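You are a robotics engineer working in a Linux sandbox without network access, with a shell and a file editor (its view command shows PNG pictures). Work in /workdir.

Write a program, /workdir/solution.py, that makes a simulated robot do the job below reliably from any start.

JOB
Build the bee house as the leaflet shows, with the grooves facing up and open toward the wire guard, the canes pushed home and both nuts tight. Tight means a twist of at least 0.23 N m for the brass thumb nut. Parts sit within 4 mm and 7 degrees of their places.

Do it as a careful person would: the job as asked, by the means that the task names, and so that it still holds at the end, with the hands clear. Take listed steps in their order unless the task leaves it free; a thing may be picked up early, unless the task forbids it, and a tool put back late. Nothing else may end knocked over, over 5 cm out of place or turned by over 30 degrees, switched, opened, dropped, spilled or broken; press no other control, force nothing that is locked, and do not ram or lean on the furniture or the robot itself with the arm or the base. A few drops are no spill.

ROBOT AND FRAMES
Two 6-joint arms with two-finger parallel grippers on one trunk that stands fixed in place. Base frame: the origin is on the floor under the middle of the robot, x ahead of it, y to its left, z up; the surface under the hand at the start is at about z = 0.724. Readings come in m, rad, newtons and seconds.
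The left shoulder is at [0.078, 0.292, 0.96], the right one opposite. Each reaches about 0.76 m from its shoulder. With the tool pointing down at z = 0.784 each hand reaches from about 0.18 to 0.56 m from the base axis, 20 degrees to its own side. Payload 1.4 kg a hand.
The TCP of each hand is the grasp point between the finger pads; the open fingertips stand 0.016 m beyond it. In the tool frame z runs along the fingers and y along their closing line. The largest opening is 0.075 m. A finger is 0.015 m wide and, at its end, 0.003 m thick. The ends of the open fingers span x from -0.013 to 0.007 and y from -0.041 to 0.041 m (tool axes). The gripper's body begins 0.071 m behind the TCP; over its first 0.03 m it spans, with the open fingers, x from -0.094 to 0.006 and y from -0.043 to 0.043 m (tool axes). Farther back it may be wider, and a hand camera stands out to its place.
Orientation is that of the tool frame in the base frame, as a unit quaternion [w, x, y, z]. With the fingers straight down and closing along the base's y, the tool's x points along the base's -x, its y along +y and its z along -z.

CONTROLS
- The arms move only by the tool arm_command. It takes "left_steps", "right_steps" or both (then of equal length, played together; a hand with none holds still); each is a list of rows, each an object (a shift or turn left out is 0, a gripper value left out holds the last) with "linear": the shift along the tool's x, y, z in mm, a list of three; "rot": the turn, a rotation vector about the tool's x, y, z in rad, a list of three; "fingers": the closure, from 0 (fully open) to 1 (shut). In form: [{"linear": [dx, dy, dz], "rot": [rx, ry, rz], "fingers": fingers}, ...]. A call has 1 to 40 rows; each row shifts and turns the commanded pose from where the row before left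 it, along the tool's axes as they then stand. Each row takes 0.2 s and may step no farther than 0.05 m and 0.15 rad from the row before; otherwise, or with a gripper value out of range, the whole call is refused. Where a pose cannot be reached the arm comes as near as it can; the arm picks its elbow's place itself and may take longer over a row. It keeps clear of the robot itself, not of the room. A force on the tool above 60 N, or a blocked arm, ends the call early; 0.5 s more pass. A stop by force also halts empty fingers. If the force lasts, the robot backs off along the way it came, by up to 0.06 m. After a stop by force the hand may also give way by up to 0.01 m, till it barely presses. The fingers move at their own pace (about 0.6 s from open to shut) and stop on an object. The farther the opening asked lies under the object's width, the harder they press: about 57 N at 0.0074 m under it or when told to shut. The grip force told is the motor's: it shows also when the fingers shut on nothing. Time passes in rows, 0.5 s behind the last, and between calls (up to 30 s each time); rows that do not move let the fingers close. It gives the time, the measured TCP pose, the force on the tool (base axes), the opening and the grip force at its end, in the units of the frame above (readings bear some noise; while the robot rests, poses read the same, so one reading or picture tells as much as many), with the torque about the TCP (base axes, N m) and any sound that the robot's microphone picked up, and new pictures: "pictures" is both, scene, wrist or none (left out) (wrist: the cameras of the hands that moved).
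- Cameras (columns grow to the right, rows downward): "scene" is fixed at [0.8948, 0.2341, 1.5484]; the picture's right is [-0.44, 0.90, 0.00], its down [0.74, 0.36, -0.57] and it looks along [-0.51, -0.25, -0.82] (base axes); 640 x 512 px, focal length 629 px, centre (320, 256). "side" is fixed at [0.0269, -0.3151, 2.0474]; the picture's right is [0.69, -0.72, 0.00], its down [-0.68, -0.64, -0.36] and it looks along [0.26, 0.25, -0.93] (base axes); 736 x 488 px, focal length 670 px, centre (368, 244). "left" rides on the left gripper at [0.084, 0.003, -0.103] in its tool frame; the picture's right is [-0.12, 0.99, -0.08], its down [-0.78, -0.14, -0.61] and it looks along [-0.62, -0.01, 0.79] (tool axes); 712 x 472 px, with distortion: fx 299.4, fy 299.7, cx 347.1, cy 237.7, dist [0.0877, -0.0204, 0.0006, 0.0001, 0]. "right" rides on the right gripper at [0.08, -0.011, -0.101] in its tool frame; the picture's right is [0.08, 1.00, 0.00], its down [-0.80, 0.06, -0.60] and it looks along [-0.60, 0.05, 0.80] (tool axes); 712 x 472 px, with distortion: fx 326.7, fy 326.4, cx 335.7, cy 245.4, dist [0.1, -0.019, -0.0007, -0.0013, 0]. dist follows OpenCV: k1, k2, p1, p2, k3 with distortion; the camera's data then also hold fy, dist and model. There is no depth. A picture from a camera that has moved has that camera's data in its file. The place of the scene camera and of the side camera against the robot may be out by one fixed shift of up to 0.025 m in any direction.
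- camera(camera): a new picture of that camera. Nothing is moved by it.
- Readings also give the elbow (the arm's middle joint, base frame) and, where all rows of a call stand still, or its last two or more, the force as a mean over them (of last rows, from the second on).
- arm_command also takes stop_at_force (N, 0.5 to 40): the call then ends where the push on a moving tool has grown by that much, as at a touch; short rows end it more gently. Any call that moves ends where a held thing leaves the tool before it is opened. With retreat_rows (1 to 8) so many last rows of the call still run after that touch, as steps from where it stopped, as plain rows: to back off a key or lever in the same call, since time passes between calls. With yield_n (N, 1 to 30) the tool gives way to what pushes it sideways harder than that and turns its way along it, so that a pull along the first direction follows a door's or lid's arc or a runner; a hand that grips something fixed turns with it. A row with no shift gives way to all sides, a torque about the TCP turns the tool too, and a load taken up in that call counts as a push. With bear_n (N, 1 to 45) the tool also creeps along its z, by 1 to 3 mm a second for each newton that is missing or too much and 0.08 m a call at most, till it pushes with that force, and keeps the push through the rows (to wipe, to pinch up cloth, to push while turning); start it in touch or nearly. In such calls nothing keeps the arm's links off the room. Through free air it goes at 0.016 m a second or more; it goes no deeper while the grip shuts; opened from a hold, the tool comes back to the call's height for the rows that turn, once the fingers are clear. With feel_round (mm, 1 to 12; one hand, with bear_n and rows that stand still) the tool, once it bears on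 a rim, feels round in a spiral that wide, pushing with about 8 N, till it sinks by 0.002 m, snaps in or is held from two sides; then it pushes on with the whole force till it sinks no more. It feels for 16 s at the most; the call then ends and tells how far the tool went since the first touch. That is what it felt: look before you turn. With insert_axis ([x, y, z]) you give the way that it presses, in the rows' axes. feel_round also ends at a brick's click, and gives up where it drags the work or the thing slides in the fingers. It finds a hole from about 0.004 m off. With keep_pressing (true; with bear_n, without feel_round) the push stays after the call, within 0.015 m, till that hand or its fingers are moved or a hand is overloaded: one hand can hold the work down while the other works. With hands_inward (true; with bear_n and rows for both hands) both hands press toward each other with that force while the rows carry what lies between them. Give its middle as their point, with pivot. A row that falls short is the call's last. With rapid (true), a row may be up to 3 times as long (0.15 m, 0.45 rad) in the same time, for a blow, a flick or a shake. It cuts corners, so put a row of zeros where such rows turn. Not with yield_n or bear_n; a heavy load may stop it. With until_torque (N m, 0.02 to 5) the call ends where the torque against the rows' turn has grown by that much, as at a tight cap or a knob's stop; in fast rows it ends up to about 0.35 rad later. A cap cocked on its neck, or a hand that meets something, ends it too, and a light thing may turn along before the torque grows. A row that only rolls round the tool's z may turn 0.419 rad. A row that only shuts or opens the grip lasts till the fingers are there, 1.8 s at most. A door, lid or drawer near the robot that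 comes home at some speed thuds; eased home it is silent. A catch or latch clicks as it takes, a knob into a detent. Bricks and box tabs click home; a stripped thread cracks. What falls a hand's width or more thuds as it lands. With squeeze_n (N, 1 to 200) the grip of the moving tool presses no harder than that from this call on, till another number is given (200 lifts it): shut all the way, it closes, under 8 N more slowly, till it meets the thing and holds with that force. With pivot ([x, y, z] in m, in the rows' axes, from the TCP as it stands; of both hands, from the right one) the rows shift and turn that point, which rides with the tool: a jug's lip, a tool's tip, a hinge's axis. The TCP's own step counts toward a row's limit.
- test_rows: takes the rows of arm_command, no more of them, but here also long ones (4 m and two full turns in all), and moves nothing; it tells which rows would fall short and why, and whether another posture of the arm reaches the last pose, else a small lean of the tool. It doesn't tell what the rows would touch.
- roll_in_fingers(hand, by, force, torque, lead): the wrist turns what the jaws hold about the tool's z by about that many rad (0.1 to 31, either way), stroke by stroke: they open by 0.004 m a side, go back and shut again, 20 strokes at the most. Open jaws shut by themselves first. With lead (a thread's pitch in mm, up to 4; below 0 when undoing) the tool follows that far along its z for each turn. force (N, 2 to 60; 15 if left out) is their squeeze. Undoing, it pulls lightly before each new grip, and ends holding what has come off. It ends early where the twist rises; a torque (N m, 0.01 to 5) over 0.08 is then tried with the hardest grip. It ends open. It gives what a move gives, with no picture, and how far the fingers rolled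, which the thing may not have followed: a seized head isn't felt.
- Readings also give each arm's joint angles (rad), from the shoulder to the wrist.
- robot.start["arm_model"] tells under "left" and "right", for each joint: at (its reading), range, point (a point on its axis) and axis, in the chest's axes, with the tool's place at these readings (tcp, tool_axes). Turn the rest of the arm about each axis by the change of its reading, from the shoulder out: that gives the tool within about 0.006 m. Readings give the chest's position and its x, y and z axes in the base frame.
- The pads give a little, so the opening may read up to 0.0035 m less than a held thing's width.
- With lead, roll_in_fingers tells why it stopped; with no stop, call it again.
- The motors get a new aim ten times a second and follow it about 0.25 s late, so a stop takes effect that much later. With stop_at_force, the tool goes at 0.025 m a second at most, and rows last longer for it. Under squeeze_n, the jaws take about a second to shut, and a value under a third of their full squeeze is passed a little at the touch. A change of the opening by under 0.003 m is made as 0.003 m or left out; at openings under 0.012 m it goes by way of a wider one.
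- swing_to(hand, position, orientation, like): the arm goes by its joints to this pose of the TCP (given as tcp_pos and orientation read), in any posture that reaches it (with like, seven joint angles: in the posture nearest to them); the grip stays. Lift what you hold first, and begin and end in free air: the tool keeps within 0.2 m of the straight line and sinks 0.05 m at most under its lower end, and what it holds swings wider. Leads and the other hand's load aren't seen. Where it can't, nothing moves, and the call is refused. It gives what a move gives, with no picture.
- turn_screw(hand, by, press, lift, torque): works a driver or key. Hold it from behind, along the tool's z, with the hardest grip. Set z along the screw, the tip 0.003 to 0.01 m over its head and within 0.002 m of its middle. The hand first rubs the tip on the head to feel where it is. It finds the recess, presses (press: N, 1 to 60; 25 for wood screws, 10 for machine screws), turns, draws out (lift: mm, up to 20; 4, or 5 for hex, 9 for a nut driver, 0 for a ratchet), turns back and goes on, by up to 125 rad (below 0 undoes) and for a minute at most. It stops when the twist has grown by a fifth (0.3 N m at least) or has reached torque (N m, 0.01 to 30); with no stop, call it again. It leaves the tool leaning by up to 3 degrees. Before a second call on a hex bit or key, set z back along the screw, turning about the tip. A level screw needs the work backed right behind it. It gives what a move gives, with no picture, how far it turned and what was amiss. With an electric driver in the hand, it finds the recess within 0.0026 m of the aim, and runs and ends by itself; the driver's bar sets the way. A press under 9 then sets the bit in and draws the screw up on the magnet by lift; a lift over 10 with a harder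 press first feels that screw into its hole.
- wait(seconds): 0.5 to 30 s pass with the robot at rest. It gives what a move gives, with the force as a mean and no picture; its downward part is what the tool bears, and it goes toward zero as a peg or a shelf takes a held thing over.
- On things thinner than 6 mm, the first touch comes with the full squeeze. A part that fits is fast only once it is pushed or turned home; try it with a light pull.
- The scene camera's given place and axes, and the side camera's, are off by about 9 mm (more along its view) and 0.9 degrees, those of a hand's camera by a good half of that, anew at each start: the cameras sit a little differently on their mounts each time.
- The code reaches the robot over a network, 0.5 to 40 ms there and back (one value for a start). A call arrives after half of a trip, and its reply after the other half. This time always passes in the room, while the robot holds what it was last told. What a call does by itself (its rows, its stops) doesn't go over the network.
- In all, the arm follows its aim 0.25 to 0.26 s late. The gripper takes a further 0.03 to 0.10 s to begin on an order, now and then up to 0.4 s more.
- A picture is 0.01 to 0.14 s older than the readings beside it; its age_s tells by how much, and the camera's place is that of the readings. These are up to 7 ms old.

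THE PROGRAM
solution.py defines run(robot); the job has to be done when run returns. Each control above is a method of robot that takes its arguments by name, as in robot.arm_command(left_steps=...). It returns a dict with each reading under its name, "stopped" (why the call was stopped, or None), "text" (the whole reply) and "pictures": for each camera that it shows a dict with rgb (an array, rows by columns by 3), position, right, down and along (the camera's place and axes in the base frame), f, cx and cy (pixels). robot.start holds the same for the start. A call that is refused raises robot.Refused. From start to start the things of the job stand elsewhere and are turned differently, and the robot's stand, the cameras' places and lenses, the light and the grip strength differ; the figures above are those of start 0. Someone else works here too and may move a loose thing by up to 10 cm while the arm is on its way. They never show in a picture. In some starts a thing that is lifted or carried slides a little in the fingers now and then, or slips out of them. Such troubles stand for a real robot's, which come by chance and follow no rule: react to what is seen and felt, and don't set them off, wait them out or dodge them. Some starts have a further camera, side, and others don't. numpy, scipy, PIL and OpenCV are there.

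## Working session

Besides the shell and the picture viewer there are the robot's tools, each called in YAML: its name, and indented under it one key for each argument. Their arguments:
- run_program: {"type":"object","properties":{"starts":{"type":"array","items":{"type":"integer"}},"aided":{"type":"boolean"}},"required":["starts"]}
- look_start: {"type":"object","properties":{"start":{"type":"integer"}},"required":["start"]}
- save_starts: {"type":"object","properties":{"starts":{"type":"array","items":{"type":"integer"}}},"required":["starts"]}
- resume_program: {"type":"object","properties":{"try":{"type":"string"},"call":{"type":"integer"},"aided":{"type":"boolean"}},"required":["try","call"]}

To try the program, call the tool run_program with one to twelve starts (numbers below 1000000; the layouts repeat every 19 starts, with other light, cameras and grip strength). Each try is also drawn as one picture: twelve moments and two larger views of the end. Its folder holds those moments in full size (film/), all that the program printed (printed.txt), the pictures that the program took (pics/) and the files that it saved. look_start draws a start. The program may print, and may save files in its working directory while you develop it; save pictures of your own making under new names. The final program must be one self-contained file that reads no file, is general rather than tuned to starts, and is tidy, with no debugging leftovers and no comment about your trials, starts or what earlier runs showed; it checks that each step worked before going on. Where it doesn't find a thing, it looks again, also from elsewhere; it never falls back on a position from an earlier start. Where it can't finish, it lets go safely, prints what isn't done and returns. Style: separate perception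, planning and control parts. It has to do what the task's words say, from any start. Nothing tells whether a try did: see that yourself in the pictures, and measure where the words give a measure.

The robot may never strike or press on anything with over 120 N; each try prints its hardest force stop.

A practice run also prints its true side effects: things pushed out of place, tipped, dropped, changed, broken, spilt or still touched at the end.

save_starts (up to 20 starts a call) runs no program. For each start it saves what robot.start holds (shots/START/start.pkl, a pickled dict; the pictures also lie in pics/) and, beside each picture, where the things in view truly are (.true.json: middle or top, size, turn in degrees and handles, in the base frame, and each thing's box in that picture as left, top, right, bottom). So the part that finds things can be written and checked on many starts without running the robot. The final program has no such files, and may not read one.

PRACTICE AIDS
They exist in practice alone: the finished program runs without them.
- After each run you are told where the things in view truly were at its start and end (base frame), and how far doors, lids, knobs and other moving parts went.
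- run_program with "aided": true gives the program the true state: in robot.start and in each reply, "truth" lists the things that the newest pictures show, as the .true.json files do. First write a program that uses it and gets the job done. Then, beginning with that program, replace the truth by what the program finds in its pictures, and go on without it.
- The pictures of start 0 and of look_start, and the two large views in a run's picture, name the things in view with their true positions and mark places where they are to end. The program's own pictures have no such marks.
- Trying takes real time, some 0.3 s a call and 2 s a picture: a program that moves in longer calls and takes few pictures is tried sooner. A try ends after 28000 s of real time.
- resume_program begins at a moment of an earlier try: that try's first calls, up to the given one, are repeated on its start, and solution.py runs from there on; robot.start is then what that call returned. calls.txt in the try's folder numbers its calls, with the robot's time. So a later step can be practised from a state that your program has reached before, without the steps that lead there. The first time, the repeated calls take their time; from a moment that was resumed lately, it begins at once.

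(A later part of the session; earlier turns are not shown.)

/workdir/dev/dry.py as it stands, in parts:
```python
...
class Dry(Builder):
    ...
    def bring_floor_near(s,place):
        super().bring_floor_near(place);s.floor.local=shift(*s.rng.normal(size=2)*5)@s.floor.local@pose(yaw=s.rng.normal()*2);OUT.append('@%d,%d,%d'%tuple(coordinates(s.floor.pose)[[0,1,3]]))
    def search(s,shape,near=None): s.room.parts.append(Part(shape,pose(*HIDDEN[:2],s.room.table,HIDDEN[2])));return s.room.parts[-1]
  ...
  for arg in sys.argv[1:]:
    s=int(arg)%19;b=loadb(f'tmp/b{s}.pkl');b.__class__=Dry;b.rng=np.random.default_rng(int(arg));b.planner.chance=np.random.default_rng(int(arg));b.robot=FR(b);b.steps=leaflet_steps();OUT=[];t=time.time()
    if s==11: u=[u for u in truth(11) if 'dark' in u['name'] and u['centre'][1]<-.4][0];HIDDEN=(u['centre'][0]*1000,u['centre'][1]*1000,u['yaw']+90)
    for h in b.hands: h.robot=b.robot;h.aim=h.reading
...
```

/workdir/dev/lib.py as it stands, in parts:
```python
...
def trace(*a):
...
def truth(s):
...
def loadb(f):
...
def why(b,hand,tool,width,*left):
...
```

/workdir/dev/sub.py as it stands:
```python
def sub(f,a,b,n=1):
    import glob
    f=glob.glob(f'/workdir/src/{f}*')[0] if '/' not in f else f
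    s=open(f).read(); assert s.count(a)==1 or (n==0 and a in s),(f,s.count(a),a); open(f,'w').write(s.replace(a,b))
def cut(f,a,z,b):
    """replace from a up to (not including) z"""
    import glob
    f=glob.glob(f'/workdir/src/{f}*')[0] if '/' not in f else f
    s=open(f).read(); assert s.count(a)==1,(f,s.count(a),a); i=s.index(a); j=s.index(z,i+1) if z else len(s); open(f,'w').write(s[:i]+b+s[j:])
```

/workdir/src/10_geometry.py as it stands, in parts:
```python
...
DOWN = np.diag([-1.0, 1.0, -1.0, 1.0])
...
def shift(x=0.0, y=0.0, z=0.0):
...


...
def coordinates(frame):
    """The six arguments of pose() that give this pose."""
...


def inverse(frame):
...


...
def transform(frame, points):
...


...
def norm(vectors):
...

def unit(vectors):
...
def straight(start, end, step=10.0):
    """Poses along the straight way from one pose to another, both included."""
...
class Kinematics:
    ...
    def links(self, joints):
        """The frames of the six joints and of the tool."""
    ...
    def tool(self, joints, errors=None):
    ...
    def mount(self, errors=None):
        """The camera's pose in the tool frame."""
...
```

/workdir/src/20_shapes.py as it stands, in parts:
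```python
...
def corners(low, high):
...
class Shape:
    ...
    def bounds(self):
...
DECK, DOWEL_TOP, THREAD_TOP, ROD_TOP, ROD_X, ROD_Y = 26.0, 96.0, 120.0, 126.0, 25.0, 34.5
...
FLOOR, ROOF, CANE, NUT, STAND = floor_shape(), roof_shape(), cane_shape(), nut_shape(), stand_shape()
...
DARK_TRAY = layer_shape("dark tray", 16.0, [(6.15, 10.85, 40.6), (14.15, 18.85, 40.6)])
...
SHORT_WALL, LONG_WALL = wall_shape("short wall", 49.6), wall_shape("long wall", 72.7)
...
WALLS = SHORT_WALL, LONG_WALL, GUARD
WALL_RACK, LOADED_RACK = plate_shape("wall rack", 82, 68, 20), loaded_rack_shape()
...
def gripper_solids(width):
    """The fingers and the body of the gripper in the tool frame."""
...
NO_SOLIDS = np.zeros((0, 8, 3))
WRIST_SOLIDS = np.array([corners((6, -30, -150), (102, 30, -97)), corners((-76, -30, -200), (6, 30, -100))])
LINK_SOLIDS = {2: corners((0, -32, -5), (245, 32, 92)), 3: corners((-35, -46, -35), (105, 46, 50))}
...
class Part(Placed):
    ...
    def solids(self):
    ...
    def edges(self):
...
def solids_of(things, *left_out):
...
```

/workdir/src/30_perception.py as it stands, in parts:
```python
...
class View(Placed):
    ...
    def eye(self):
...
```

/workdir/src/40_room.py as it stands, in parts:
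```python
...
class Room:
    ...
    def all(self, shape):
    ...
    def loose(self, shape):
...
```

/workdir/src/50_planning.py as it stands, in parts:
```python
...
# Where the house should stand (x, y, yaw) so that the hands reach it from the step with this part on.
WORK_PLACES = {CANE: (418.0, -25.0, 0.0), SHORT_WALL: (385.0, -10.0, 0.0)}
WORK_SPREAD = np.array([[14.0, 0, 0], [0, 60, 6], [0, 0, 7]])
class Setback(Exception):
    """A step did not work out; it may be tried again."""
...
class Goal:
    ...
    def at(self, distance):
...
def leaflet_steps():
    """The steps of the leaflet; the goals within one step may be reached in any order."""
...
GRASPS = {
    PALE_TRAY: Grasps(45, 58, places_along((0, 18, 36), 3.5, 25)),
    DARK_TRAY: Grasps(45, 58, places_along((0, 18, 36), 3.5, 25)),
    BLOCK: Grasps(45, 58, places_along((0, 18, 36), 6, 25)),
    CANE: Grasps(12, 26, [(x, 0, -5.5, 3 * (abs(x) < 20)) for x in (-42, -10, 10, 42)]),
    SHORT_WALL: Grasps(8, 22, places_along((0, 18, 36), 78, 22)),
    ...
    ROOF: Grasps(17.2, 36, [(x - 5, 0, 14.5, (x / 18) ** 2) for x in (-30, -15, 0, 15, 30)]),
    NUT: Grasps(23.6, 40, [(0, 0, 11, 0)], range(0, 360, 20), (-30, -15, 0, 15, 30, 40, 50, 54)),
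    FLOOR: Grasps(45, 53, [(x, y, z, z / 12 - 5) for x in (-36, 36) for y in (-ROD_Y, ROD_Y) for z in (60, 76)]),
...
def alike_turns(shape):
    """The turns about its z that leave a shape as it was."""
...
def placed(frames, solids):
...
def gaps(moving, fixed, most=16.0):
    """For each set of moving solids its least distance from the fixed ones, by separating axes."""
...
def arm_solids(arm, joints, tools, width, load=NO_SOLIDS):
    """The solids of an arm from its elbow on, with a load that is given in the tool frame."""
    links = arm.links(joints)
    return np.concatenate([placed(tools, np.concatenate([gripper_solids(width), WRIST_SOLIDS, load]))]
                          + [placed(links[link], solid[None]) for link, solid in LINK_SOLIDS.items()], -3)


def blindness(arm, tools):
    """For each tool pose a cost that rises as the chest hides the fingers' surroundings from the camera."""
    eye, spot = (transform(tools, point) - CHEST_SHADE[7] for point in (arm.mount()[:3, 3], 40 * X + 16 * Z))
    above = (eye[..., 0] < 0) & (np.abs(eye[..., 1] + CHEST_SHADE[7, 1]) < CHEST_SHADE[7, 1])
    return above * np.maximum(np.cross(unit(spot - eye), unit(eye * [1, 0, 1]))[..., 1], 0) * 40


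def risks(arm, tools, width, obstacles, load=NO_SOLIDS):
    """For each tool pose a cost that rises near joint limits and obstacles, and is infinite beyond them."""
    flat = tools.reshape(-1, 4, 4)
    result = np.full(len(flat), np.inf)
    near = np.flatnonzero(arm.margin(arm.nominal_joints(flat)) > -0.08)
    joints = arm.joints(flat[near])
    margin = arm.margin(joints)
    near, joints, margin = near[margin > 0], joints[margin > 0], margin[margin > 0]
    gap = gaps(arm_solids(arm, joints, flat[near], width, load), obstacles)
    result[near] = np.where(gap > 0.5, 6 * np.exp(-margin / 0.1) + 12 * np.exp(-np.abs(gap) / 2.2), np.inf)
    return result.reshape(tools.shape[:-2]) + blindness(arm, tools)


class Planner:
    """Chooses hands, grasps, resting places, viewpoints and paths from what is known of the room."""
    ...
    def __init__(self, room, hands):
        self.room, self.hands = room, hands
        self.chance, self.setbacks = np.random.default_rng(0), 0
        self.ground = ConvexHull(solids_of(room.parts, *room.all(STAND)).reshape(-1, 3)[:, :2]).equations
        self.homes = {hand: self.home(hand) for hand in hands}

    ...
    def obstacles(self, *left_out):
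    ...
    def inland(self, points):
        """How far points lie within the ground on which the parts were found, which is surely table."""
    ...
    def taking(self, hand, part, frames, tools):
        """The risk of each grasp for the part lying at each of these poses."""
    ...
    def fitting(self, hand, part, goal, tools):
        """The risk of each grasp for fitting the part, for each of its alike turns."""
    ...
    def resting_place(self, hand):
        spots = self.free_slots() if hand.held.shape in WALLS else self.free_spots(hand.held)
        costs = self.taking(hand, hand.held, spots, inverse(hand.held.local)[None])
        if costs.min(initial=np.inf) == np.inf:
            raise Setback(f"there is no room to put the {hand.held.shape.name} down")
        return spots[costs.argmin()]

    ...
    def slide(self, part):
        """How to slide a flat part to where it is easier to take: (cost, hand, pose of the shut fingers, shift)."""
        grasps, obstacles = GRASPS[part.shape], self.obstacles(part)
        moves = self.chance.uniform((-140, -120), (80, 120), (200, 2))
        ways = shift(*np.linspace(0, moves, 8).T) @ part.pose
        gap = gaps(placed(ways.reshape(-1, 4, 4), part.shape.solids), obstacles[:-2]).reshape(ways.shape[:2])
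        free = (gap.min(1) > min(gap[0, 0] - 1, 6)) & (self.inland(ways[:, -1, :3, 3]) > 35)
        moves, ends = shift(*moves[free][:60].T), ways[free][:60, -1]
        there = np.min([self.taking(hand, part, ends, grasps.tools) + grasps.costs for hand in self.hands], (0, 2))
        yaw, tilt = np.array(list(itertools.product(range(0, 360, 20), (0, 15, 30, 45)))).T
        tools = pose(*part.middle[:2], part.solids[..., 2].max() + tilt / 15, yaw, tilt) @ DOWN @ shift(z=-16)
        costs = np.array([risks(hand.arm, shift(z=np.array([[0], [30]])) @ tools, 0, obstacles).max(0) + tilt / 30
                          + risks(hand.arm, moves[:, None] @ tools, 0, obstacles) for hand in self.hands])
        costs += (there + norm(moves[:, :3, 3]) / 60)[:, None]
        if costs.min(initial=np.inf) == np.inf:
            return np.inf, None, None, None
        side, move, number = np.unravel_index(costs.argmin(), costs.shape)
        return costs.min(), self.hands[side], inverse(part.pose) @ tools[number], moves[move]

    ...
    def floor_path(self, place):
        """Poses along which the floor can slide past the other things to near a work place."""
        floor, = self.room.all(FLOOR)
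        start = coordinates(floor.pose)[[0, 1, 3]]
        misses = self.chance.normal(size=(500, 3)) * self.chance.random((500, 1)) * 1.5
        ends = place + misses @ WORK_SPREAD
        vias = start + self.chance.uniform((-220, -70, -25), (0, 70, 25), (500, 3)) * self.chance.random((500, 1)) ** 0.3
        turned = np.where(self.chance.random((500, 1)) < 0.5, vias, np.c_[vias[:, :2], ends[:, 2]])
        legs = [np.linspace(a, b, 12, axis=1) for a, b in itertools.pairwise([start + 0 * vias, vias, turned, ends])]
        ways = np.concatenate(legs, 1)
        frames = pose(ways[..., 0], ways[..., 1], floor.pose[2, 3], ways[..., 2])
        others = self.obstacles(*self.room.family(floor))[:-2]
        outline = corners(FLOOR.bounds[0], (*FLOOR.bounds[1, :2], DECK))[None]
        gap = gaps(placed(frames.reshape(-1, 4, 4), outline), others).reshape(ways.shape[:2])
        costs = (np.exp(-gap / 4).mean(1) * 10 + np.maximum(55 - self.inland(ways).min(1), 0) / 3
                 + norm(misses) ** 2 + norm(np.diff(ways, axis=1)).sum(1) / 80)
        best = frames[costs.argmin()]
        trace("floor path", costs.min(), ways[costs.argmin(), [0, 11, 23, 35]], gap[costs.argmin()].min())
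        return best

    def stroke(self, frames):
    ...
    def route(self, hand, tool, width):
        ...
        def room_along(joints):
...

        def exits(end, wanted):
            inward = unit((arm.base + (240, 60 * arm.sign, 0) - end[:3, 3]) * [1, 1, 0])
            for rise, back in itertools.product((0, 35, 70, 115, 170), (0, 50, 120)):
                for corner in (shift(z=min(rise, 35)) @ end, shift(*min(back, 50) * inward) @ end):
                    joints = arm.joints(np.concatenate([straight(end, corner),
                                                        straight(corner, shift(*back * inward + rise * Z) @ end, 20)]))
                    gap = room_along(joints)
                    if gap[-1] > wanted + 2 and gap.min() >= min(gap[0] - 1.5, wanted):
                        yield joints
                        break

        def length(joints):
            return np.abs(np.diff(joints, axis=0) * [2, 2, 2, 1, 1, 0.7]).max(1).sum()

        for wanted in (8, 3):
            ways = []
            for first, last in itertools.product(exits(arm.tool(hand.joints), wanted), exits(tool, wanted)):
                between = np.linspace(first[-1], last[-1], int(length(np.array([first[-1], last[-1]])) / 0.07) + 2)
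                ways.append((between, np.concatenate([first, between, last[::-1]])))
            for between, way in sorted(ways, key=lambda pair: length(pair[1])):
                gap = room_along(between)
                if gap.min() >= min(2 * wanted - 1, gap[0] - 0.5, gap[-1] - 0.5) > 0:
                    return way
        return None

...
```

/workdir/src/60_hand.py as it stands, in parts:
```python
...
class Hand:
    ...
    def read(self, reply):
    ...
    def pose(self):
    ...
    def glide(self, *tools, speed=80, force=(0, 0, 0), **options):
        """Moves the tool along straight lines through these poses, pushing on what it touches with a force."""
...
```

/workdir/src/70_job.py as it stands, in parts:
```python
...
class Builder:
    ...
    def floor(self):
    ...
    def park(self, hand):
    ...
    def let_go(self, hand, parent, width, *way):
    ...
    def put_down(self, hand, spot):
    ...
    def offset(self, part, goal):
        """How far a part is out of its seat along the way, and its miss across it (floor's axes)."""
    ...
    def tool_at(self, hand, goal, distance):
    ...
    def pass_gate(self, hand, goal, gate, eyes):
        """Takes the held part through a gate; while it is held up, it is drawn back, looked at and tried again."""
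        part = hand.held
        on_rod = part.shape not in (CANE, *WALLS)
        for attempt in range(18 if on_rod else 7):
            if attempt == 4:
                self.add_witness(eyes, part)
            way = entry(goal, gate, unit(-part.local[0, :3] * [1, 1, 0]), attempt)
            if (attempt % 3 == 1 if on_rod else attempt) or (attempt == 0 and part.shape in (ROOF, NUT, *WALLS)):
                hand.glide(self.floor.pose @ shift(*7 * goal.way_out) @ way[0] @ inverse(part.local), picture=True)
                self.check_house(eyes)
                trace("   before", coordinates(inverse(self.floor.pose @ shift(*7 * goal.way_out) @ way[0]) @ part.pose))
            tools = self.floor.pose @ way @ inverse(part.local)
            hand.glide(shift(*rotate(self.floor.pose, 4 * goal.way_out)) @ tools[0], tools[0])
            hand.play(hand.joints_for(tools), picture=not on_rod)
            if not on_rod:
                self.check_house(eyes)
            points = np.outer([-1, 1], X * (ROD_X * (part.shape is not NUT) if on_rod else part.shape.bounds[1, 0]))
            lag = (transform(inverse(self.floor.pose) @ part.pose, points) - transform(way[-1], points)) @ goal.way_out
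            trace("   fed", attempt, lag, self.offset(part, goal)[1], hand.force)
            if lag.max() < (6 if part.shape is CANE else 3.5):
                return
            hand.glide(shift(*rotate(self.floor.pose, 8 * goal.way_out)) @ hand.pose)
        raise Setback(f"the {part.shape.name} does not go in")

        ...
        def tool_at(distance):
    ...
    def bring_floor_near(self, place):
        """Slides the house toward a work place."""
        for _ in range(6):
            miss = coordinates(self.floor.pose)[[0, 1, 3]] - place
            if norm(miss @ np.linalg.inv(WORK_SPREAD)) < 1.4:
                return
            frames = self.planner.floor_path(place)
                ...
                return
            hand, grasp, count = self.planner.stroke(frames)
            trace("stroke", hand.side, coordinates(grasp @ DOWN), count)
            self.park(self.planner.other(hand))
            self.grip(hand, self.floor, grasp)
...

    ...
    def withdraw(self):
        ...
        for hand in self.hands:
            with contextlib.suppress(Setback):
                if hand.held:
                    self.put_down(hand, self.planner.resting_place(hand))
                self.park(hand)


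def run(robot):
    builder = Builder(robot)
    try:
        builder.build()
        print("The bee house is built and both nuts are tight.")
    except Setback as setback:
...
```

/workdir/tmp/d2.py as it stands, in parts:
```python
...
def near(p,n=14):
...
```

View /workdir/tmp/a.png

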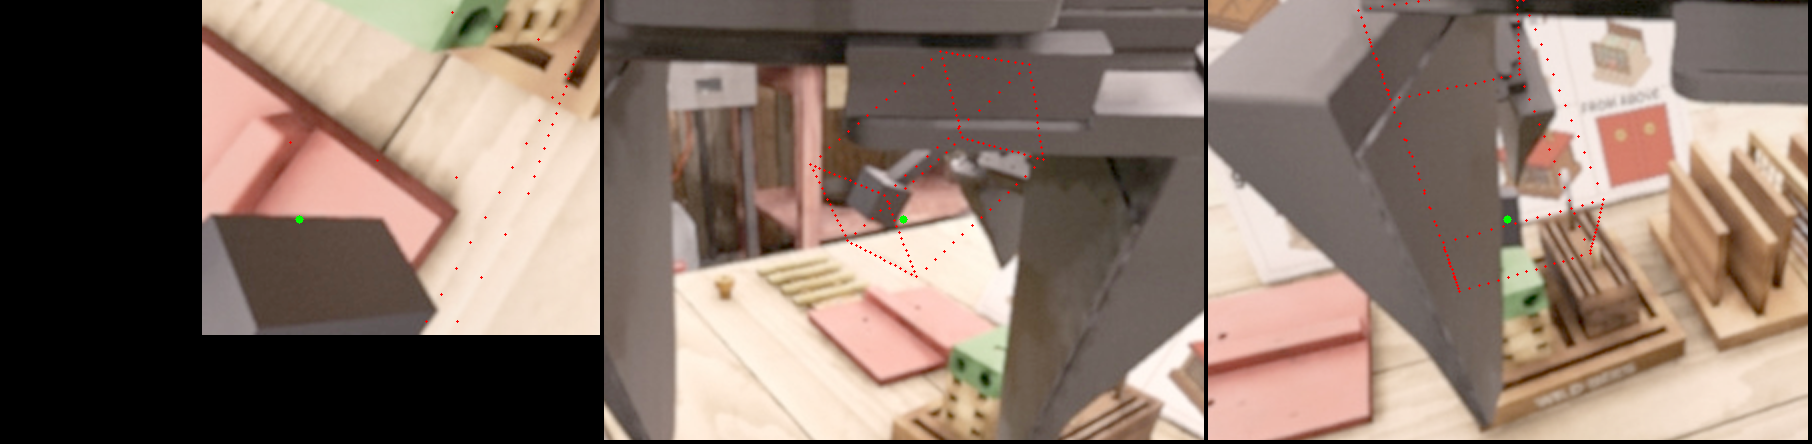

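```bash
cd /workdir && cat > tmp/ed.py <<'E'
exec(open('dev/sub.py').read())
sub('20',"WRIST_SOLIDS = np.array([corners((6, -30, -150), (102, 30, -97)), corners((-76, -30, -200), (6, 30, -100))])",
"WRIST_SOLIDS = np.array([corners((6, -16, -150), (85, 16, -106)), corners((-76, -30, -200), (6, 30, -100))])\nCAMERA_SOLID = corners((-17, -14, -30), (17, 14, 2))")
sub('50',"""    links = arm.links(joints)
    return np.concatenate([placed(tools, np.concatenate([gripper_solids(width), WRIST_SOLIDS, load]))]""",
"""    links, camera = arm.links(joints), transform(arm.mount(), CAMERA_SOLID)
    return np.concatenate([placed(tools, np.concatenate([gripper_solids(width), WRIST_SOLIDS, [camera], load]))]""")
sub('50','[(0, 0, 11, 0)], range(0, 360, 20), (-30, -15, 0, 15, 30, 40, 50, 54))','[(0, 0, 13.5, 0)], range(0, 360, 15), (-30, -15, 0, 20, 40, 50, 55))')
cut('50',"        def exits(end, wanted):","        def length(joints):",'''        def exits(end, wanted, scatter):
            inward = unit((arm.base + (240, 60 * arm.sign, 0) - end[:3, 3]) * [1, 1, 0])
            for rise, back in itertools.product((0, 35, 70, 115, 170), (0, 50, 120)):
                for corner in (min(rise, 35) * Z, min(back, 50) * inward, rise * Z + min(back, 20) * inward):
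                    offsets = [corner, back * inward + rise * Z] + self.chance.normal(0, scatter, (2, 3))
                    middle, last = shift(*offsets.T) @ end
                    joints = arm.joints(np.concatenate([straight(end, middle), straight(middle, last, 20)]))
                    gap = room_along(joints)
                    if gap[-1] > wanted + 2 and gap.min() >= min(gap[0] - 1.5, wanted):
                        yield joints
                        break

''')
sub('50',"""        for wanted in (8, 3):
            ways = []
            for first, last in itertools.product(exits(arm.tool(hand.joints), wanted), exits(tool, wanted)):""",
"""        for wanted, scatter in ((8, 0), (4, 0), (3, 15), (2, 30)):
            ways = []
            for first, last in itertools.product(*(exits(end, wanted, scatter) for end in (arm.tool(hand.joints), tool))):""")
cut('50',"        moves = self.chance.uniform((-140, -120)","        if costs.min(initial=np.inf) == np.inf:\n            return np.inf, None",'''        moves = self.chance.uniform((-220, -180), (100, 180), (1200, 2))
        ways = shift(*np.linspace(0, moves, 8).T) @ part.pose
        gap = gaps(placed(ways.reshape(-1, 4, 4), part.shape.solids), obstacles[:-2]).reshape(ways.shape[:2])
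        free = (gap.min(1) > min(gap[0, 0] - 1, 6)) & (self.inland(ways[:, -1, :3, 3]) > 35)
        moves, ends = shift(*moves[free][:70].T), ways[free][:70, -1]
        there = np.min([self.taking(hand, part, ends, grasps.tools) + grasps.costs for hand in self.hands], (0, 2))
        yaw, tilt = np.array(list(itertools.product(range(-150, 151, 15), (-15, 0, 15, 30, 45)))).T
        tools = pose(*part.middle[:2], part.solids[..., 2].max() + np.abs(tilt) / 15, yaw, tilt) @ DOWN @ shift(z=-16)
        along = np.linspace(moves, np.eye(4), 3, endpoint=False)[:, :, None] @ tools
        costs = np.array([risks(hand.arm, shift(z=np.array([[0], [30]])) @ tools, 0, obstacles).max(0) + np.abs(tilt) / 30
                          + risks(hand.arm, along, 0, obstacles).max(0) for hand in self.hands])
        costs += (there + norm(moves[:, :3, 3]) / 60)[:, None]
''')
E
python3 tmp/ed.py; ./dry 4 5 6 8 9 10 11 12 15 31 | cut -c1-260
```

```text
4 OK 332 42s PTr DTr PTr DTr PTr DTr(9) DTr CBr CBl(8) CBr stroke gap-2 stroke @408,-59,-1 Clx3 Cl(7) gap-5 stroke @389,-30,1 SWrx3 WGr LWr Rr Nl Nl(15) Nr nl31 nr30 nl31
5 OK 341 45s PTr DTr PTl DTr DTl(9) DTl PTl(9) PTl CBr CBl(9) CBl gap-1 stroke @425,-8,0 Clx4 stroke @380,-16,8 SWrx3 WGr LWr Rl(7) Rl Nl Nl(20) Nl nr31 nl31 nr31
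6 OK 325 28s PTl DTr PTl DTr DTl(7) PTr(9) PTl CBl(7) CBl(inf) slide CBl(13) CBr stroke @408,-7,0 Clx4 gap-9 stroke @385,-5,1 SWrx3 WGr LWr Rl Nlx2 nr31 nl31 nr31
8 OK 355 38s PTr DTr(9) DTr DTl(8) DTr PTl(9) PTr DTr(9) DTr PTr(9) PTr CBr CBl(8) CBr stroke @417,-64,0 Clx4 stroke @377,-20,-2 SWrx3 WGr LWr Rr(13) Rl Nlx2 nr30 nl30 nr30
9 OK 389 52s PTr DTrx2 PTr(9) PTr DTr(9) DTr PTl(inf) slide PTr(9) PTr CBr CBl(8) CBr strokex4 @417,-99,-3 Clx4 gap-5 strokex2 gap-0 strokex2 gap-6 stroke gap-6 stroke @377,-107,-5 SWrx3 WGr LWr Rr Nl Nl(8) Nr nr31
10 FAIL 260 32s DTr PTr DTl(9) DTl PTr(9) PTr DTl(9) DTr PTl(10) PTr CBr CBl(8) CBr stroke @418,-39,-3 Clx4 stroke @394,-30,2 SWrx3 WGr LWr !!the long wall can neither be fitted nor put downx8
11 FAIL 77 9s DTr PTr(10) DTr PTl(8) PTr PTr(9) PTr DTl(inf) !!the dark tray is out of reach DTl(inf) !!the dark tray is out of reach DTl(inf) !!the dark tray is out of reach DTl(inf) !!the dark tray is out of reach DTl(inf) !!the dark tray is out of reach DTl
12 OK 316 28s DTr PTr DTr PTl DTr PTr CBl(8) CBr CBl(8) CBr stroke @424,-21,0 Clx4 stroke @390,-2,-1 SWrx3 WGr LWr Rl Nlx2 nl31 nr30 nl31
15 OK 338 64s DTr PTr PTl DTl(9) DTr PTr DTl(inf) slide DTr(9) DTr CBl CBr(7) gap-4 stroke @410,-106,-4 Clx4 gap-0 stroke gap-4 @385,-109,-5 SWrx3 WGr LWr Rr Nl(7) Nr Nl(7) Nr nr31
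31 OK 316 29s DTr PTr DTr PTl DTr PTr CBl(8) CBr CBl(8) CBr stroke @416,-18,0 Clx4 stroke @391,-12,-2 SWrx3 WGr LWr Rl Nlx2 nl31 nr30 nl31
```

```bash
cd /workdir && cat > tmp/r3.py <<'E'
exec(open('dev/lib.py').read())
b=loadb('tmp/f10.pkl');h=b.hands[1];goal=[g for g in b.steps if g][0][0];print(coordinates(inverse(h.held.local)@DOWN))
for turn in alike_turns(LONG_WALL):
  for d in (104,7): print(why(b,h,b.floor.pose@goal.at(d)@turn@inverse(h.held.local),8))
G=GRASPS[LONG_WALL];wall=h.held;h.held=None;b.room.parts.remove(wall)
for yaw in (-8,0,8):
  for y in (-110,-60,-10):
    o=[]
    for x in (365,385,400,415):
        b.floor.local=pose(x,y,b.room.table,yaw);c=b.planner.fitting(h,wall,goal,G.tools).min(0)+G.costs;i=c.argmin();o.append(f'{c[i]:.1f}({G.tools[i][0,3]:.0f},{G.tilts[i]:.0f})')
    print(yaw,y,*o)
b=loadb('tmp/f11.pkl');h=b.hands[1];p=b.room.loose(DARK_TRAY)[0];print(coordinates(p.pose),coordinates(b.room.all(STAND)[0].pose),coordinates(b.room.all(WALL_RACK)[0].pose),[(t['name'],t['centre']) for t in truth(11) if 'rack' in t['name'] or 'floor' in t['name']],coordinates(b.floor.pose))
b=loadb('tmp/b5.pkl');h=b.hands[0];G=GRASPS[NUT]
for p in b.room.all(NUT):
    c=b.planner.taking(h,p,p.pose,G.tools)+G.costs;i=c.argmin();t=p.pose@G.tools[i];print(c[i],coordinates(t@DOWN),blindness(h.arm,t),why(b,h,shift(z=40)@t,40,p))
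print([(s,p.pose[:2,3].round().tolist()) for s in range(19) for p in loadb(f'tmp/b{s}.pkl').room.all(NUT) if p.pose[0,3]<240])
E
./py tmp/r3.py
```

```text
[-27.02  -0.04  95.3   -0.24  31.47   0.42]
gap 14.4 own 12 vs [396. -95. 778.] margin 0.35 q [ 0.44  0.66  1.15  1.07  1.03 -1.09]
gap -6.8 own 12 vs [390. -27. 734.] margin 0.52 q [ 0.45  0.7   1.48  0.69  1.03 -1.08]
gap 14.4 own 12 vs [396. -95. 778.] margin -0.49 q [0.71 1.18 0.28 2.02 1.95 2.33]
gap -6.8 own 12 vs [390. -27. 734.] margin -0.33 q [0.72 1.34 0.28 1.87 1.95 2.34]
-8 -110 5.5(23,20) 5.5(-23,20) 5.5(-23,20) 5.6(-23,20)
-8 -60 5.5(-23,20) 5.5(-23,20) 5.6(-23,20) 5.7(-24,30)
-8 -10 5.6(-23,20) 5.7(-23,20) 5.7(-24,30) 5.8(24,30)
0 -110 5.5(-23,20) 5.6(-23,20) 5.6(-23,20) 5.7(-23,20)
0 -60 5.5(-23,20) 5.6(-23,20) 5.7(-23,20) 5.8(-24,30)
0 -10 5.6(-23,20) 5.7(-24,30) 5.8(-24,30) 6.1(-24,30)
8 -110 5.6(-17,20) 5.7(-17,20) 5.8(-16,30) 5.9(-16,30)
8 -60 5.6(-23,20) 5.7(23,20) 5.8(-24,30) 6.1(-24,30)
8 -10 5.7(-24,30) 5.9(-24,30) 6.2(-24,30) 6.5(-26,40)
[ 483.   -415.    722.55 -177.      0.      0.  ] [ 410.91 -553.81  722.42   -1.96    0.     -0.01] [ 444.31 -311.4   722.19  178.      0.02   -0.1 ] [('bee house floor', [0.438, -0.113, 0.782])] [ 428.38 -110.67  722.45   -1.52   -0.05    0.09]
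14.899223024842133 [187.44  57.8  749.08   0.03 -30.21   0.21] 8.138708016358207 gap 16.0 own 0 vs [433. -10. 731.] margin 0.61 q [0.8  0.73 1.87 0.92 1.21 0.68]
0.15545032954065102 [193.82 444.08 748.43 -14.95   0.08   0.17] 0.0 gap 16.0 own 0 vs [433. -10. 731.] margin 0.50 q [-0.63  0.14  2.56  0.43  1.6  -0.93]
[(3, [214.0, 254.0]), (5, [183.0, 58.0]), (5, [194.0, 444.0]), (6, [218.0, 378.0]), (7, [176.0, 431.0]), (10, [238.0, 320.0]), (10, [172.0, 331.0]), (11, [219.0, 304.0]), (14, [230.0, 373.0]), (18, [224.0, 387.0])]
```

```bash
cd /workdir && cat > tmp/ed.py <<'E'
exec(open('dev/sub.py').read())
sub('50',"np.where(gap > 0.5, 6 * np.exp(-margin / 0.1) + 12 * np.exp(-np.abs(gap) / 2.2), np.inf)","np.where(gap > -1.5, 6 * np.exp(-margin / 0.1) + 12 * np.exp(-gap.clip(-2) / 2.2), np.inf)")
sub('50',"40 * X + 16 * Z","20 * X + 16 * Z")
sub('50',"CANE: (418.0,","CANE: (422.0,")
sub('50',"""        self.ground = ConvexHull(solids_of(room.parts, *room.all(STAND)).reshape(-1, 3)[:, :2]).equations
""","""        self.ground = ConvexHull(np.concatenate([part.edges["point"][:, :2] for part in room.parts])).equations
""")
cut('70','''        for _ in range(6):
            miss =''','''            hand, grasp, count = self.planner.stroke''','''        def near(aim):
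            return norm((coordinates(self.floor.pose)[[0, 1, 3]] - aim) @ np.linalg.inv(WORK_SPREAD)) < 1.4

        end = place
        for _ in range(6):
            if near(end):
                return
            frames, end = self.planner.floor_path(place)
            if near(end):
                return
''')
sub('50','''        best = frames[costs.argmin()]
''','')
sub('50','''        return best
''','''        return frames[costs.argmin()], ends[costs.argmin()]
''')
sub('50','to near a work place."""','to near a work place, and where they end."""')
sub('dev/dry.py',"b.steps=leaflet_steps();","b.steps=leaflet_steps();b.planner.ground=Planner(b.room,b.hands).ground;")
sub('dev/dry.py',"s.floor.local=shift(*s.rng.normal(size=2)*5)","s.floor.local=shift(*s.rng.normal(size=2)*(8,2))")
sub('dev/dry.py',"u['centre'][0]*1000,u['centre'][1]*1000,","u['centre'][0]*1000-17,u['centre'][1]*1000+2,")
E
python3 tmp/ed.py; ./dry $(seq 19 37) | sed -E 's/ (PT|DT|CB|SW|C|WG|LW|R|N)[lr](\([0-9]\)|\(10\))?(x[0-9])?\b//g' | cut -c1-200
```

```text
19 OK 334 33s(7)(8)(9)(inf) slide(8) stroke @413,-32,-1 stroke @369,-33,0(8) nr31 nl31 nr31
20 OK 346 35s(9)(9)(9)(9)(9)(8) stroke @422,-27,-1 stroke @386,-13,-2 nl30 nr31 nl30
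21 OK 339 35s(9)(9)(9)(9)(8) stroke @431,-3,-2 stroke @388,-9,-2 nr30 nl30 nr30
22 OK 357 43s(8)(8)(9)(9)(11)(11)(8) stroke @421,-30,0 stroke @384,-10,3 nl30 nr30 nl30
23 OK 329 39s(9)(8) stroke gap-5 stroke @416,-64,0 gap-7 stroke @384,-6,2(15) nl30 nr31 nl30
24 OK 330 38s(11)(10)(9) gap-1 stroke @408,-10,-1 @407,-8,-4(7)(15) nr31 nl30 nr31
25 OK 310 24s(8)(9)(8)(inf) slide(8) stroke @415,23,3 stroke @390,5,3 nr31 nl31 nr31
26 OK 349 41s(9)(9)(9)(8) stroke @444,20,2 stroke @392,5,1(7)(9) nl31 nr31 nl31
27 OK 355 41s(8)(9)(9)(9)(9)(8) stroke @425,-73,-6 stroke @392,-3,4(inf) slide !!no free way for the left hand nr30 nl31 nr30
28 OK 329 48s(9)(inf) slide(9)(8) gap-1 @411,-119,-4 stroke @390,-111,-10 !!no free way for the right hand(8) nr31
29 OK 342 49s(9)(9)(9)(11)(8) @393,-41,4 stroke @379,-26,-1(6)(25) nr31
30 OK 347 50s(9)(11)(9)(inf) slide(16) @435,-115,4 stroke @385,-105,-12(7)(8) nr30
31 OK 316 29s(8)(8) stroke @420,-20,0 stroke @392,-7,0 nl31 nr30 nl30
32 OK 297 25s stroke @435,-24,0 stroke @381,-37,-2 nl31 nr31 nl31
33 OK 336 36s(9)(9)(9)(8) stroke @434,-28,4 stroke @388,-16,-3 nr30 nl30 nr30
34 OK 335 62s(9)(inf) slide(19) slide(9)(7) stroke @407,-140,-14 @401,-141,-16(7)(7) nr30
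35 OK 349 53s(9)(6)(13)(8)(8) stroke @419,-62,0 stroke @382,-67,-4(7)(7) nr30
36 OK 338 36s(9)(9)(9)(9)(8) stroke @421,-21,-5 stroke @374,-21,-3 nr30 nl30 nr30
37 OK 300 22s(9) stroke @424,-18,1 stroke @379,-12,-3 nr31 nl31 nr31
```

```bash
cd /workdir && cat > tmp/ed.py <<'E'
exec(open('dev/sub.py').read())
sub('70','''        on_rod = part.shape not in (CANE, *WALLS)
        for attempt''','''        on_rod = part.shape not in (CANE, *WALLS)
        ends = np.outer([-1, 1], X * (ROD_X * (part.shape is not NUT) if on_rod else part.shape.bounds[1, 0]))

        def lag_behind(frame):
            return (transform(inverse(self.floor.pose) @ part.pose - frame, ends) @ goal.way_out).max()

        for attempt''')
sub('70','''            tools = self.floor.pose @ way @ inverse(part.local)
''','''                if lag_behind(way[0]) > 20:
                    break
            tools = self.floor.pose @ way @ inverse(part.local)
''')
cut('70','''            points = np.outer([-1, 1]''','''                return
            hand.glide(shift(*rotate''','''            trace("   fed", attempt, lag_behind(way[-1]), self.offset(part, goal)[1], hand.force)
            if lag_behind(way[-1]) < (6 if part.shape is CANE else 3.5):
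''')
sub('70','''        raise Setback(f"the {part.shape.name} does not go in")''','''        hand.glide(self.tool_at(hand, goal, goal.clear))
        raise Setback(f"the {part.shape.name} does not go in")''')
sub('70','''            with contextlib.suppress(Setback):
                if hand.held:
                    self.put_down(hand, self.planner.resting_place(hand))
                self.park(hand)
''','''            with contextlib.suppress(Setback):
                if hand.held:
                    self.put_down(hand, self.planner.resting_place(hand))
            with contextlib.suppress(Setback):
                if hand.held:
                    hand.glide(shift(z=self.room.table - hand.held.solids[..., 2].min()) @ hand.pose, stop_at_force=6)
            with contextlib.suppress(Setback):
                if hand.held:
                    self.let_go(hand, None, GRASPS[hand.held.shape].opening, shift(z=60) @ hand.pose)
                self.park(hand)
''')
E
python3 tmp/ed.py; ./dry 13 | cut -c1-100; ./mk full
```

```text
13 OK 298 23s PTr DTl PTl DTl PTr DTr CBl CBr stroke @422,-29,0 Clx4 stroke @379,-13,0 SWrx3 WGr LWr
2201 solution.py
```

run_program:
  starts: [2,4,5,11]

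```text
start 2: the program ran to its end; ended at 1053 s after 499 calls; force stops 0; side effects: none; picture: runs/044_start2/film.png
truly, at the start (base frame, m): bee house floor middle [0.516, 0.009, 0.782], turned -80.0 degrees; pale nest tray middle [0.346, -0.227, 0.727], turned 95.0 degrees; pale nest tray middle [0.349, -0.127, 0.727], turned -167.0 degrees; pale nest tray middle [0.318, 0.066, 0.727], turned 104.0 degrees; dark nest tray middle [0.336, 0.239, 0.727], turned -116.0 degrees; dark nest tray middle [0.381, -0.301, 0.727], turned 96.0 degrees; dark nest tray middle [0.311, 0.346, 0.727], turned 106.0 degrees; cane block middle [0.37, 0.149, 0.731], turned -93.0 degrees; cane block middle [0.321, -0.027, 0.731], turned -101.0 degrees; bamboo cane middle [0.49, 0.431, 0.731], turned -85.0 degrees; bamboo cane middle [0.493, 0.401, 0.731], turned -85.0 degrees; bamboo cane middle [0.496, 0.367, 0.731], turned -85.0 degrees; bamboo cane middle [0.499, 0.335, 0.731], turned -85.0 degrees; short wall middle [0.537, -0.116, 0.77], turned 5.0 degrees; long wall middle [0.539, -0.144, 0.77], turned 5.0 degrees; short wall middle [0.542, -0.172, 0.77], turned 5.0 degrees
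truly, at the end (base frame, m): bee house floor middle [0.516, 0.009, 0.782], turned -80.0 degrees; pale nest tray middle [0.513, 0.044, 0.785], turned -80.0 degrees; pale nest tray middle [0.513, 0.044, 0.753], turned -80.0 degrees; pale nest tray middle [0.513, 0.044, 0.769], turned -80.0 degrees; dark nest tray middle [0.525, -0.025, 0.753], turned -80.0 degrees; dark nest tray middle [0.525, -0.025, 0.785], turned -80.0 degrees; dark nest tray middle [0.525, -0.024, 0.769], turned -80.0 degrees; cane block middle [0.513, 0.043, 0.805], turned -80.0 degrees; cane block middle [0.33, -0.083, 0.731], turned 6.0 degrees; bamboo cane middle [0.49, 0.431, 0.731], turned -85.0 degrees; bamboo cane middle [0.493, 0.401, 0.731], turned -85.0 degrees; bamboo cane middle [0.496, 0.367, 0.731], turned -85.0 degrees; bamboo cane middle [0.499, 0.335, 0.731], turned -85.0 degrees; short wall middle [0.537, -0.116, 0.77], turned 5.0 degrees; long wall middle [0.539, -0.144, 0.77], turned 5.0 degrees; short wall middle [0.542, -0.172, 0.77], turned 5.0 degrees
Stopped because the cane block does not go in. Not done: fitting a cane block, fitting a cane, fitting a short wall, fitting a long wall, fitting a wire guard, fitting a roof, fitting a nut, tightening the nuts.
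real 1391 in calls 1277 calls 500

start 4: the program ran to its end; ended at 643 s after 270 calls; force stops 0; side effects: none; picture: runs/044_start4/film.png
truly, at the start (base frame, m): bee house floor middle [0.515, -0.153, 0.785], turned 69.0 degrees; pale nest tray middle [0.278, -0.396, 0.73], turned 12.0 degrees; pale nest tray middle [0.332, -0.164, 0.73], turned 64.0 degrees; pale nest tray middle [0.407, 0.264, 0.73], turned 124.0 degrees; dark nest tray middle [0.343, -0.08, 0.73], turned 90.0 degrees; dark nest tray middle [0.225, -0.514, 0.73], turned 1.0 degrees; dark nest tray middle [0.311, -0.271, 0.73], turned -76.0 degrees; cane block middle [0.384, 0.022, 0.734], turned 79.0 degrees; cane block middle [0.384, 0.117, 0.734], turned 78.0 degrees; bamboo cane middle [0.614, 0.233, 0.734], turned -103.0 degrees; bamboo cane middle [0.588, 0.208, 0.734], turned -103.0 degrees; bamboo cane middle [0.599, 0.171, 0.734], turned -103.0 degrees; bamboo cane middle [0.597, 0.139, 0.734], turned -104.0 degrees; short wall middle [0.484, -0.3, 0.773], turned -13.0 degrees; long wall middle [0.465, -0.382, 0.773], turned -13.0 degrees; short wall middle [0.471, -0.355, 0.773], turned -13.0 degrees
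truly, at the end (base frame, m): bee house floor middle [0.444, -0.083, 0.785], turned -91.0 degrees; pale nest tray middle [0.448, -0.049, 0.772], turned -93.0 degrees; pale nest tray middle [0.448, -0.049, 0.756], turned -93.0 degrees; pale nest tray middle [0.449, -0.049, 0.788], turned -92.0 degrees; dark nest tray middle [0.446, -0.117, 0.756], turned -91.0 degrees; dark nest tray middle [0.447, -0.117, 0.772], turned -92.0 degrees; dark nest tray middle [0.447, -0.117, 0.788], turned -92.0 degrees; cane block middle [0.449, -0.049, 0.808], turned -92.0 degrees; cane block middle [0.447, -0.117, 0.808], turned -91.0 degrees; bamboo cane middle [0.614, 0.233, 0.734], turned -103.0 degrees; bamboo cane middle [0.397, -0.036, 0.808], turned -91.0 degrees; bamboo cane middle [0.441, -0.129, 0.808], turned -91.0 degrees; bamboo cane middle [0.597, 0.139, 0.734], turned -104.0 degrees; short wall middle [0.484, -0.3, 0.773], turned -13.0 degrees; long wall middle [0.465, -0.382, 0.773], turned -13.0 degrees; short wall middle [0.471, -0.355, 0.773], turned -13.0 degrees
Stopped because the grasp of the cane failed. Not done: fitting a cane, fitting a short wall, fitting a long wall, fitting a wire guard, fitting a roof, fitting a nut, tightening the nuts.
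real 1114 in calls 1012 calls 271

start 5: the program ran to its end; ended at 284 s after 106 calls; force stops 3, the hardest at 66 N; side effects: none; picture: runs/044_start5/film.png
truly, at the start (base frame, m): bee house floor middle [0.431, -0.012, 0.778], turned 13.0 degrees; pale nest tray middle [0.282, -0.048, 0.723], turned 114.0 degrees; pale nest tray middle [0.241, -0.338, 0.723], turned 0.0 degrees; pale nest tray middle [0.225, 0.132, 0.723], turned -87.0 degrees; dark nest tray middle [0.229, 0.346, 0.723], turned -41.0 degrees; dark nest tray middle [0.261, -0.166, 0.723], turned 89.0 degrees; dark nest tray middle [0.384, -0.275, 0.723], turned -83.0 degrees; cane block middle [0.265, 0.062, 0.727], turned -95.0 degrees; cane block middle [0.228, 0.206, 0.727], turned -71.0 degrees; bamboo cane middle [0.414, 0.436, 0.727], turned -86.0 degrees; bamboo cane middle [0.416, 0.406, 0.727], turned -86.0 degrees; bamboo cane middle [0.425, 0.373, 0.727], turned -85.0 degrees; bamboo cane middle [0.421, 0.34, 0.727], turned -86.0 degrees; short wall middle [0.449, -0.112, 0.766], turned 4.0 degrees; long wall middle [0.451, -0.14, 0.766], turned 4.0 degrees; short wall middle [0.453, -0.168, 0.766], turned 4.0 degrees
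truly, at the end (base frame, m): bee house floor middle [0.375, 0.003, 0.778], turned 70.0 degrees; pale nest tray middle [0.296, 0.151, 0.735], turned -11.0 degrees; pale nest tray middle [0.361, -0.027, 0.749], turned 69.0 degrees; pale nest tray middle [0.221, 0.132, 0.723], turned -88.0 degrees; dark nest tray middle [0.229, 0.346, 0.723], turned -41.0 degrees; dark nest tray middle [0.385, 0.037, 0.749], turned 69.0 degrees; dark nest tray middle [0.384, -0.275, 0.723], turned -83.0 degrees; cane block middle [0.239, 0.08, 0.727], turned -88.0 degrees; cane block middle [0.228, 0.206, 0.727], turned -71.0 degrees; bamboo cane middle [0.414, 0.436, 0.727], turned -86.0 degrees; bamboo cane middle [0.416, 0.406, 0.727], turned -86.0 degrees; bamboo cane middle [0.425, 0.373, 0.727], turned -85.0 degrees; bamboo cane middle [0.421, 0.34, 0.727], turned -86.0 degrees; short wall middle [0.449, -0.112, 0.766], turned 4.0 degrees; long wall middle [0.451, -0.136, 0.766], turned 4.0 degrees; short wall middle [0.455, -0.172, 0.766], turned 4.0 degrees
Stopped because the right hand was stopped in row 18 (right hand): the force on the tool passed its limit at 60 N (the readings are from after the stop); the commanded pose is now the measured one. Not done: fitting a pale tray, fitting a dark tray, fitting a cane block, fitting a cane, fitting a short wall, fitting a long wall, fitting a wire guard, fitting a roof, fitting a nut, tightening the nuts.
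real 422 in calls 330 calls 107

start 11: the program ran to its end; ended at 568 s after 184 calls; force stops 0; side effects: none; picture: runs/044_start11/film.png
truly, at the start (base frame, m): bee house floor middle [0.438, -0.113, 0.782], turned -92.0 degrees; pale nest tray middle [0.35, 0.197, 0.727], turned 114.0 degrees; pale nest tray middle [0.247, -0.257, 0.727], turned -108.0 degrees; pale nest tray middle [0.243, -0.392, 0.727], turned -65.0 degrees; dark nest tray middle [0.262, 0.112, 0.727], turned -90.0 degrees; dark nest tray middle [0.483, -0.415, 0.727], turned 93.0 degrees; dark nest tray middle [0.289, -0.151, 0.727], turned -131.0 degrees; cane block middle [0.257, -0.038, 0.731], turned -115.0 degrees; cane block middle [0.315, 0.042, 0.731], turned 109.0 degrees; bamboo cane middle [0.48, 0.292, 0.73], turned -92.0 degrees; bamboo cane middle [0.479, 0.261, 0.73], turned -92.0 degrees; bamboo cane middle [0.478, 0.228, 0.73], turned -92.0 degrees; bamboo cane middle [0.477, 0.196, 0.73], turned -92.0 degrees; short wall middle [0.456, -0.257, 0.77], turned -2.0 degrees; long wall middle [0.455, -0.285, 0.77], turned -2.0 degrees; short wall middle [0.454, -0.313, 0.77], turned -2.0 degrees
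truly, at the end (base frame, m): bee house floor middle [0.438, -0.113, 0.782], turned -92.0 degrees; pale nest tray middle [0.442, -0.078, 0.753], turned -92.0 degrees; pale nest tray middle [0.443, -0.078, 0.785], turned -92.0 degrees; pale nest tray middle [0.442, -0.078, 0.769], turned -91.0 degrees; dark nest tray middle [0.441, -0.147, 0.769], turned -92.0 degrees; dark nest tray middle [0.44, -0.148, 0.785], turned -91.0 degrees; dark nest tray middle [0.44, -0.147, 0.753], turned -91.0 degrees; cane block middle [0.257, -0.038, 0.731], turned -115.0 degrees; cane block middle [0.315, 0.042, 0.731], turned 109.0 degrees; bamboo cane middle [0.48, 0.292, 0.73], turned -92.0 degrees; bamboo cane middle [0.479, 0.261, 0.73], turned -92.0 degrees; bamboo cane middle [0.478, 0.228, 0.73], turned -92.0 degrees; bamboo cane middle [0.477, 0.196, 0.73], turned -92.0 degrees; short wall middle [0.456, -0.257, 0.77], turned -2.0 degrees; long wall middle [0.454, -0.285, 0.77], turned -2.0 degrees; short wall middle [0.455, -0.313, 0.77], turned -2.0 degrees
Stopped because the grasp of the cane block failed. Not done: fitting a cane block, fitting a cane, fitting a short wall, fitting a long wall, fitting a wire guard, fitting a roof, fitting a nut, tightening the nuts.
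real 632 in calls 525 calls 185
```

```bash
cd /workdir; ./sm 044 | cut -c1-330 | sed 's/(right hand): the force.*measured one//'
```

```text
044_start11 | 22:DTr f2 f1 | 38:PTl(8) | 47:PTr f1 f1 | 60:DTr f1 f1 | 72:PTr(9) | 80:PTr f1 f1 | 92:PTr(9) | 100:PTr f2 f1 | 116:DTl(inf) slide | 121:DTr(14) | 129:DTr 
   !!134 the dark tray has been moved | 134:DTl f1 f1 | 147:CBr 
   !!151 the bores of the cane block are not to be seen | 151:CBr 
   !!154 the bores of the cane block are not to be seen | 154:CBr 
   !!157 the bores of the cane block are not to be seen | 157:CBr(6) 
   !!163 the grasp of the cane block failed | 163:CBr(7) 
   !!168 the grasp of the cane block failed | 168:CBr(7) 
   !!173 the grasp of the cane block failed | 173:CBr 
   !!178 the grasp of the cane block failed | 178:CBr(6) 
   !!183 the grasp of the cane block failed
044_start2 | 8:PTl f1 f1 | 21:DTl f1 f1 | 33:PTr(9) | 42:PTl f1 f1 | 55:DTl(9) | 63:DTr f1 f1 | 76:PTr(9) | 84:PTl f1 f1 | 97:DTr(9) | 105:DTr f2 f1 | 122:CBl f1 f1 | 135:CBr 
   !!138 the bores of the cane block are not to be seen | 138:CBr f7 f4 
   !!183 the cane block does not go in f18 
   !!250 the cane block does not go in f18 
   !!317 the cane block does not go in | 322:CBr f18 
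   !!393 the cane block does not go in | 398:CBr 
   !!403 the grasp of the cane block failed | 403:CBr 
   !!406 the cane block has been moved | 406:CBr | 414:CBr | 422:CBr f18 
   !!493 the cane block does not go in
044_start4 | 8:PTr f1 f1 | 20:DTr f1 f1 | 32:PTr f2 f1 | 48:DTr f2 f1 | 64:PTr f1 f1 | 76:DTr(9) | 84:DTr f10 f1 | 129:CBr f5 f1 | 158:CBr f2 f1 | 175:drag | 182:drag | 190:Cl f1 
   !!206 the floor has been moved | 206:Cl 
   !!214 the floor has been moved f1 P P | 228:Cl 
   !!233 the grasp of the cane failed | 233:Cl 
   !!238 the grasp of the cane failed | 238:Cl 
   !!243 the grasp of the cane failed | 243:Cl 
   !!248 the grasp of the cane failed | 248:Cl 
   !!253 the grasp of the cane failed | 253:Cl 
   !!258 the grasp of the cane failed | 258:Cl 
   !!263 the grasp of the cane failed | 263:Cl 
   !!268 the grasp of the cane failed
044_start5 | 8:PTr f2 f1 | 24:DTr f2 f1 | 40:PTl f1 f1 
   !!59 the pale tray has not stayed in its place | 59:PTl 
   !!67 the floor has been moved 
   !!68 the left hand was stopped in row 16 (left hand): the force on the tool passed its limit at 66 N (the readings are from after the stop); the commanded pose is now the measured one 
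   !!71 the left hand was stopped in row 1 (left hand): the force on the tool passed its limit at 60 N (the readings are from after the stop); the commanded pose is now the measured one | 72:PTl 
   !!77 the grasp of the pale tray failed | 77:PTl 
   !!82 the grasp of the pale tray failed | 82:PTl 
   !!88 the grasp of the pale tray failed | 88:PTl 
   !!104 the right hand was stopped in row 18 
```

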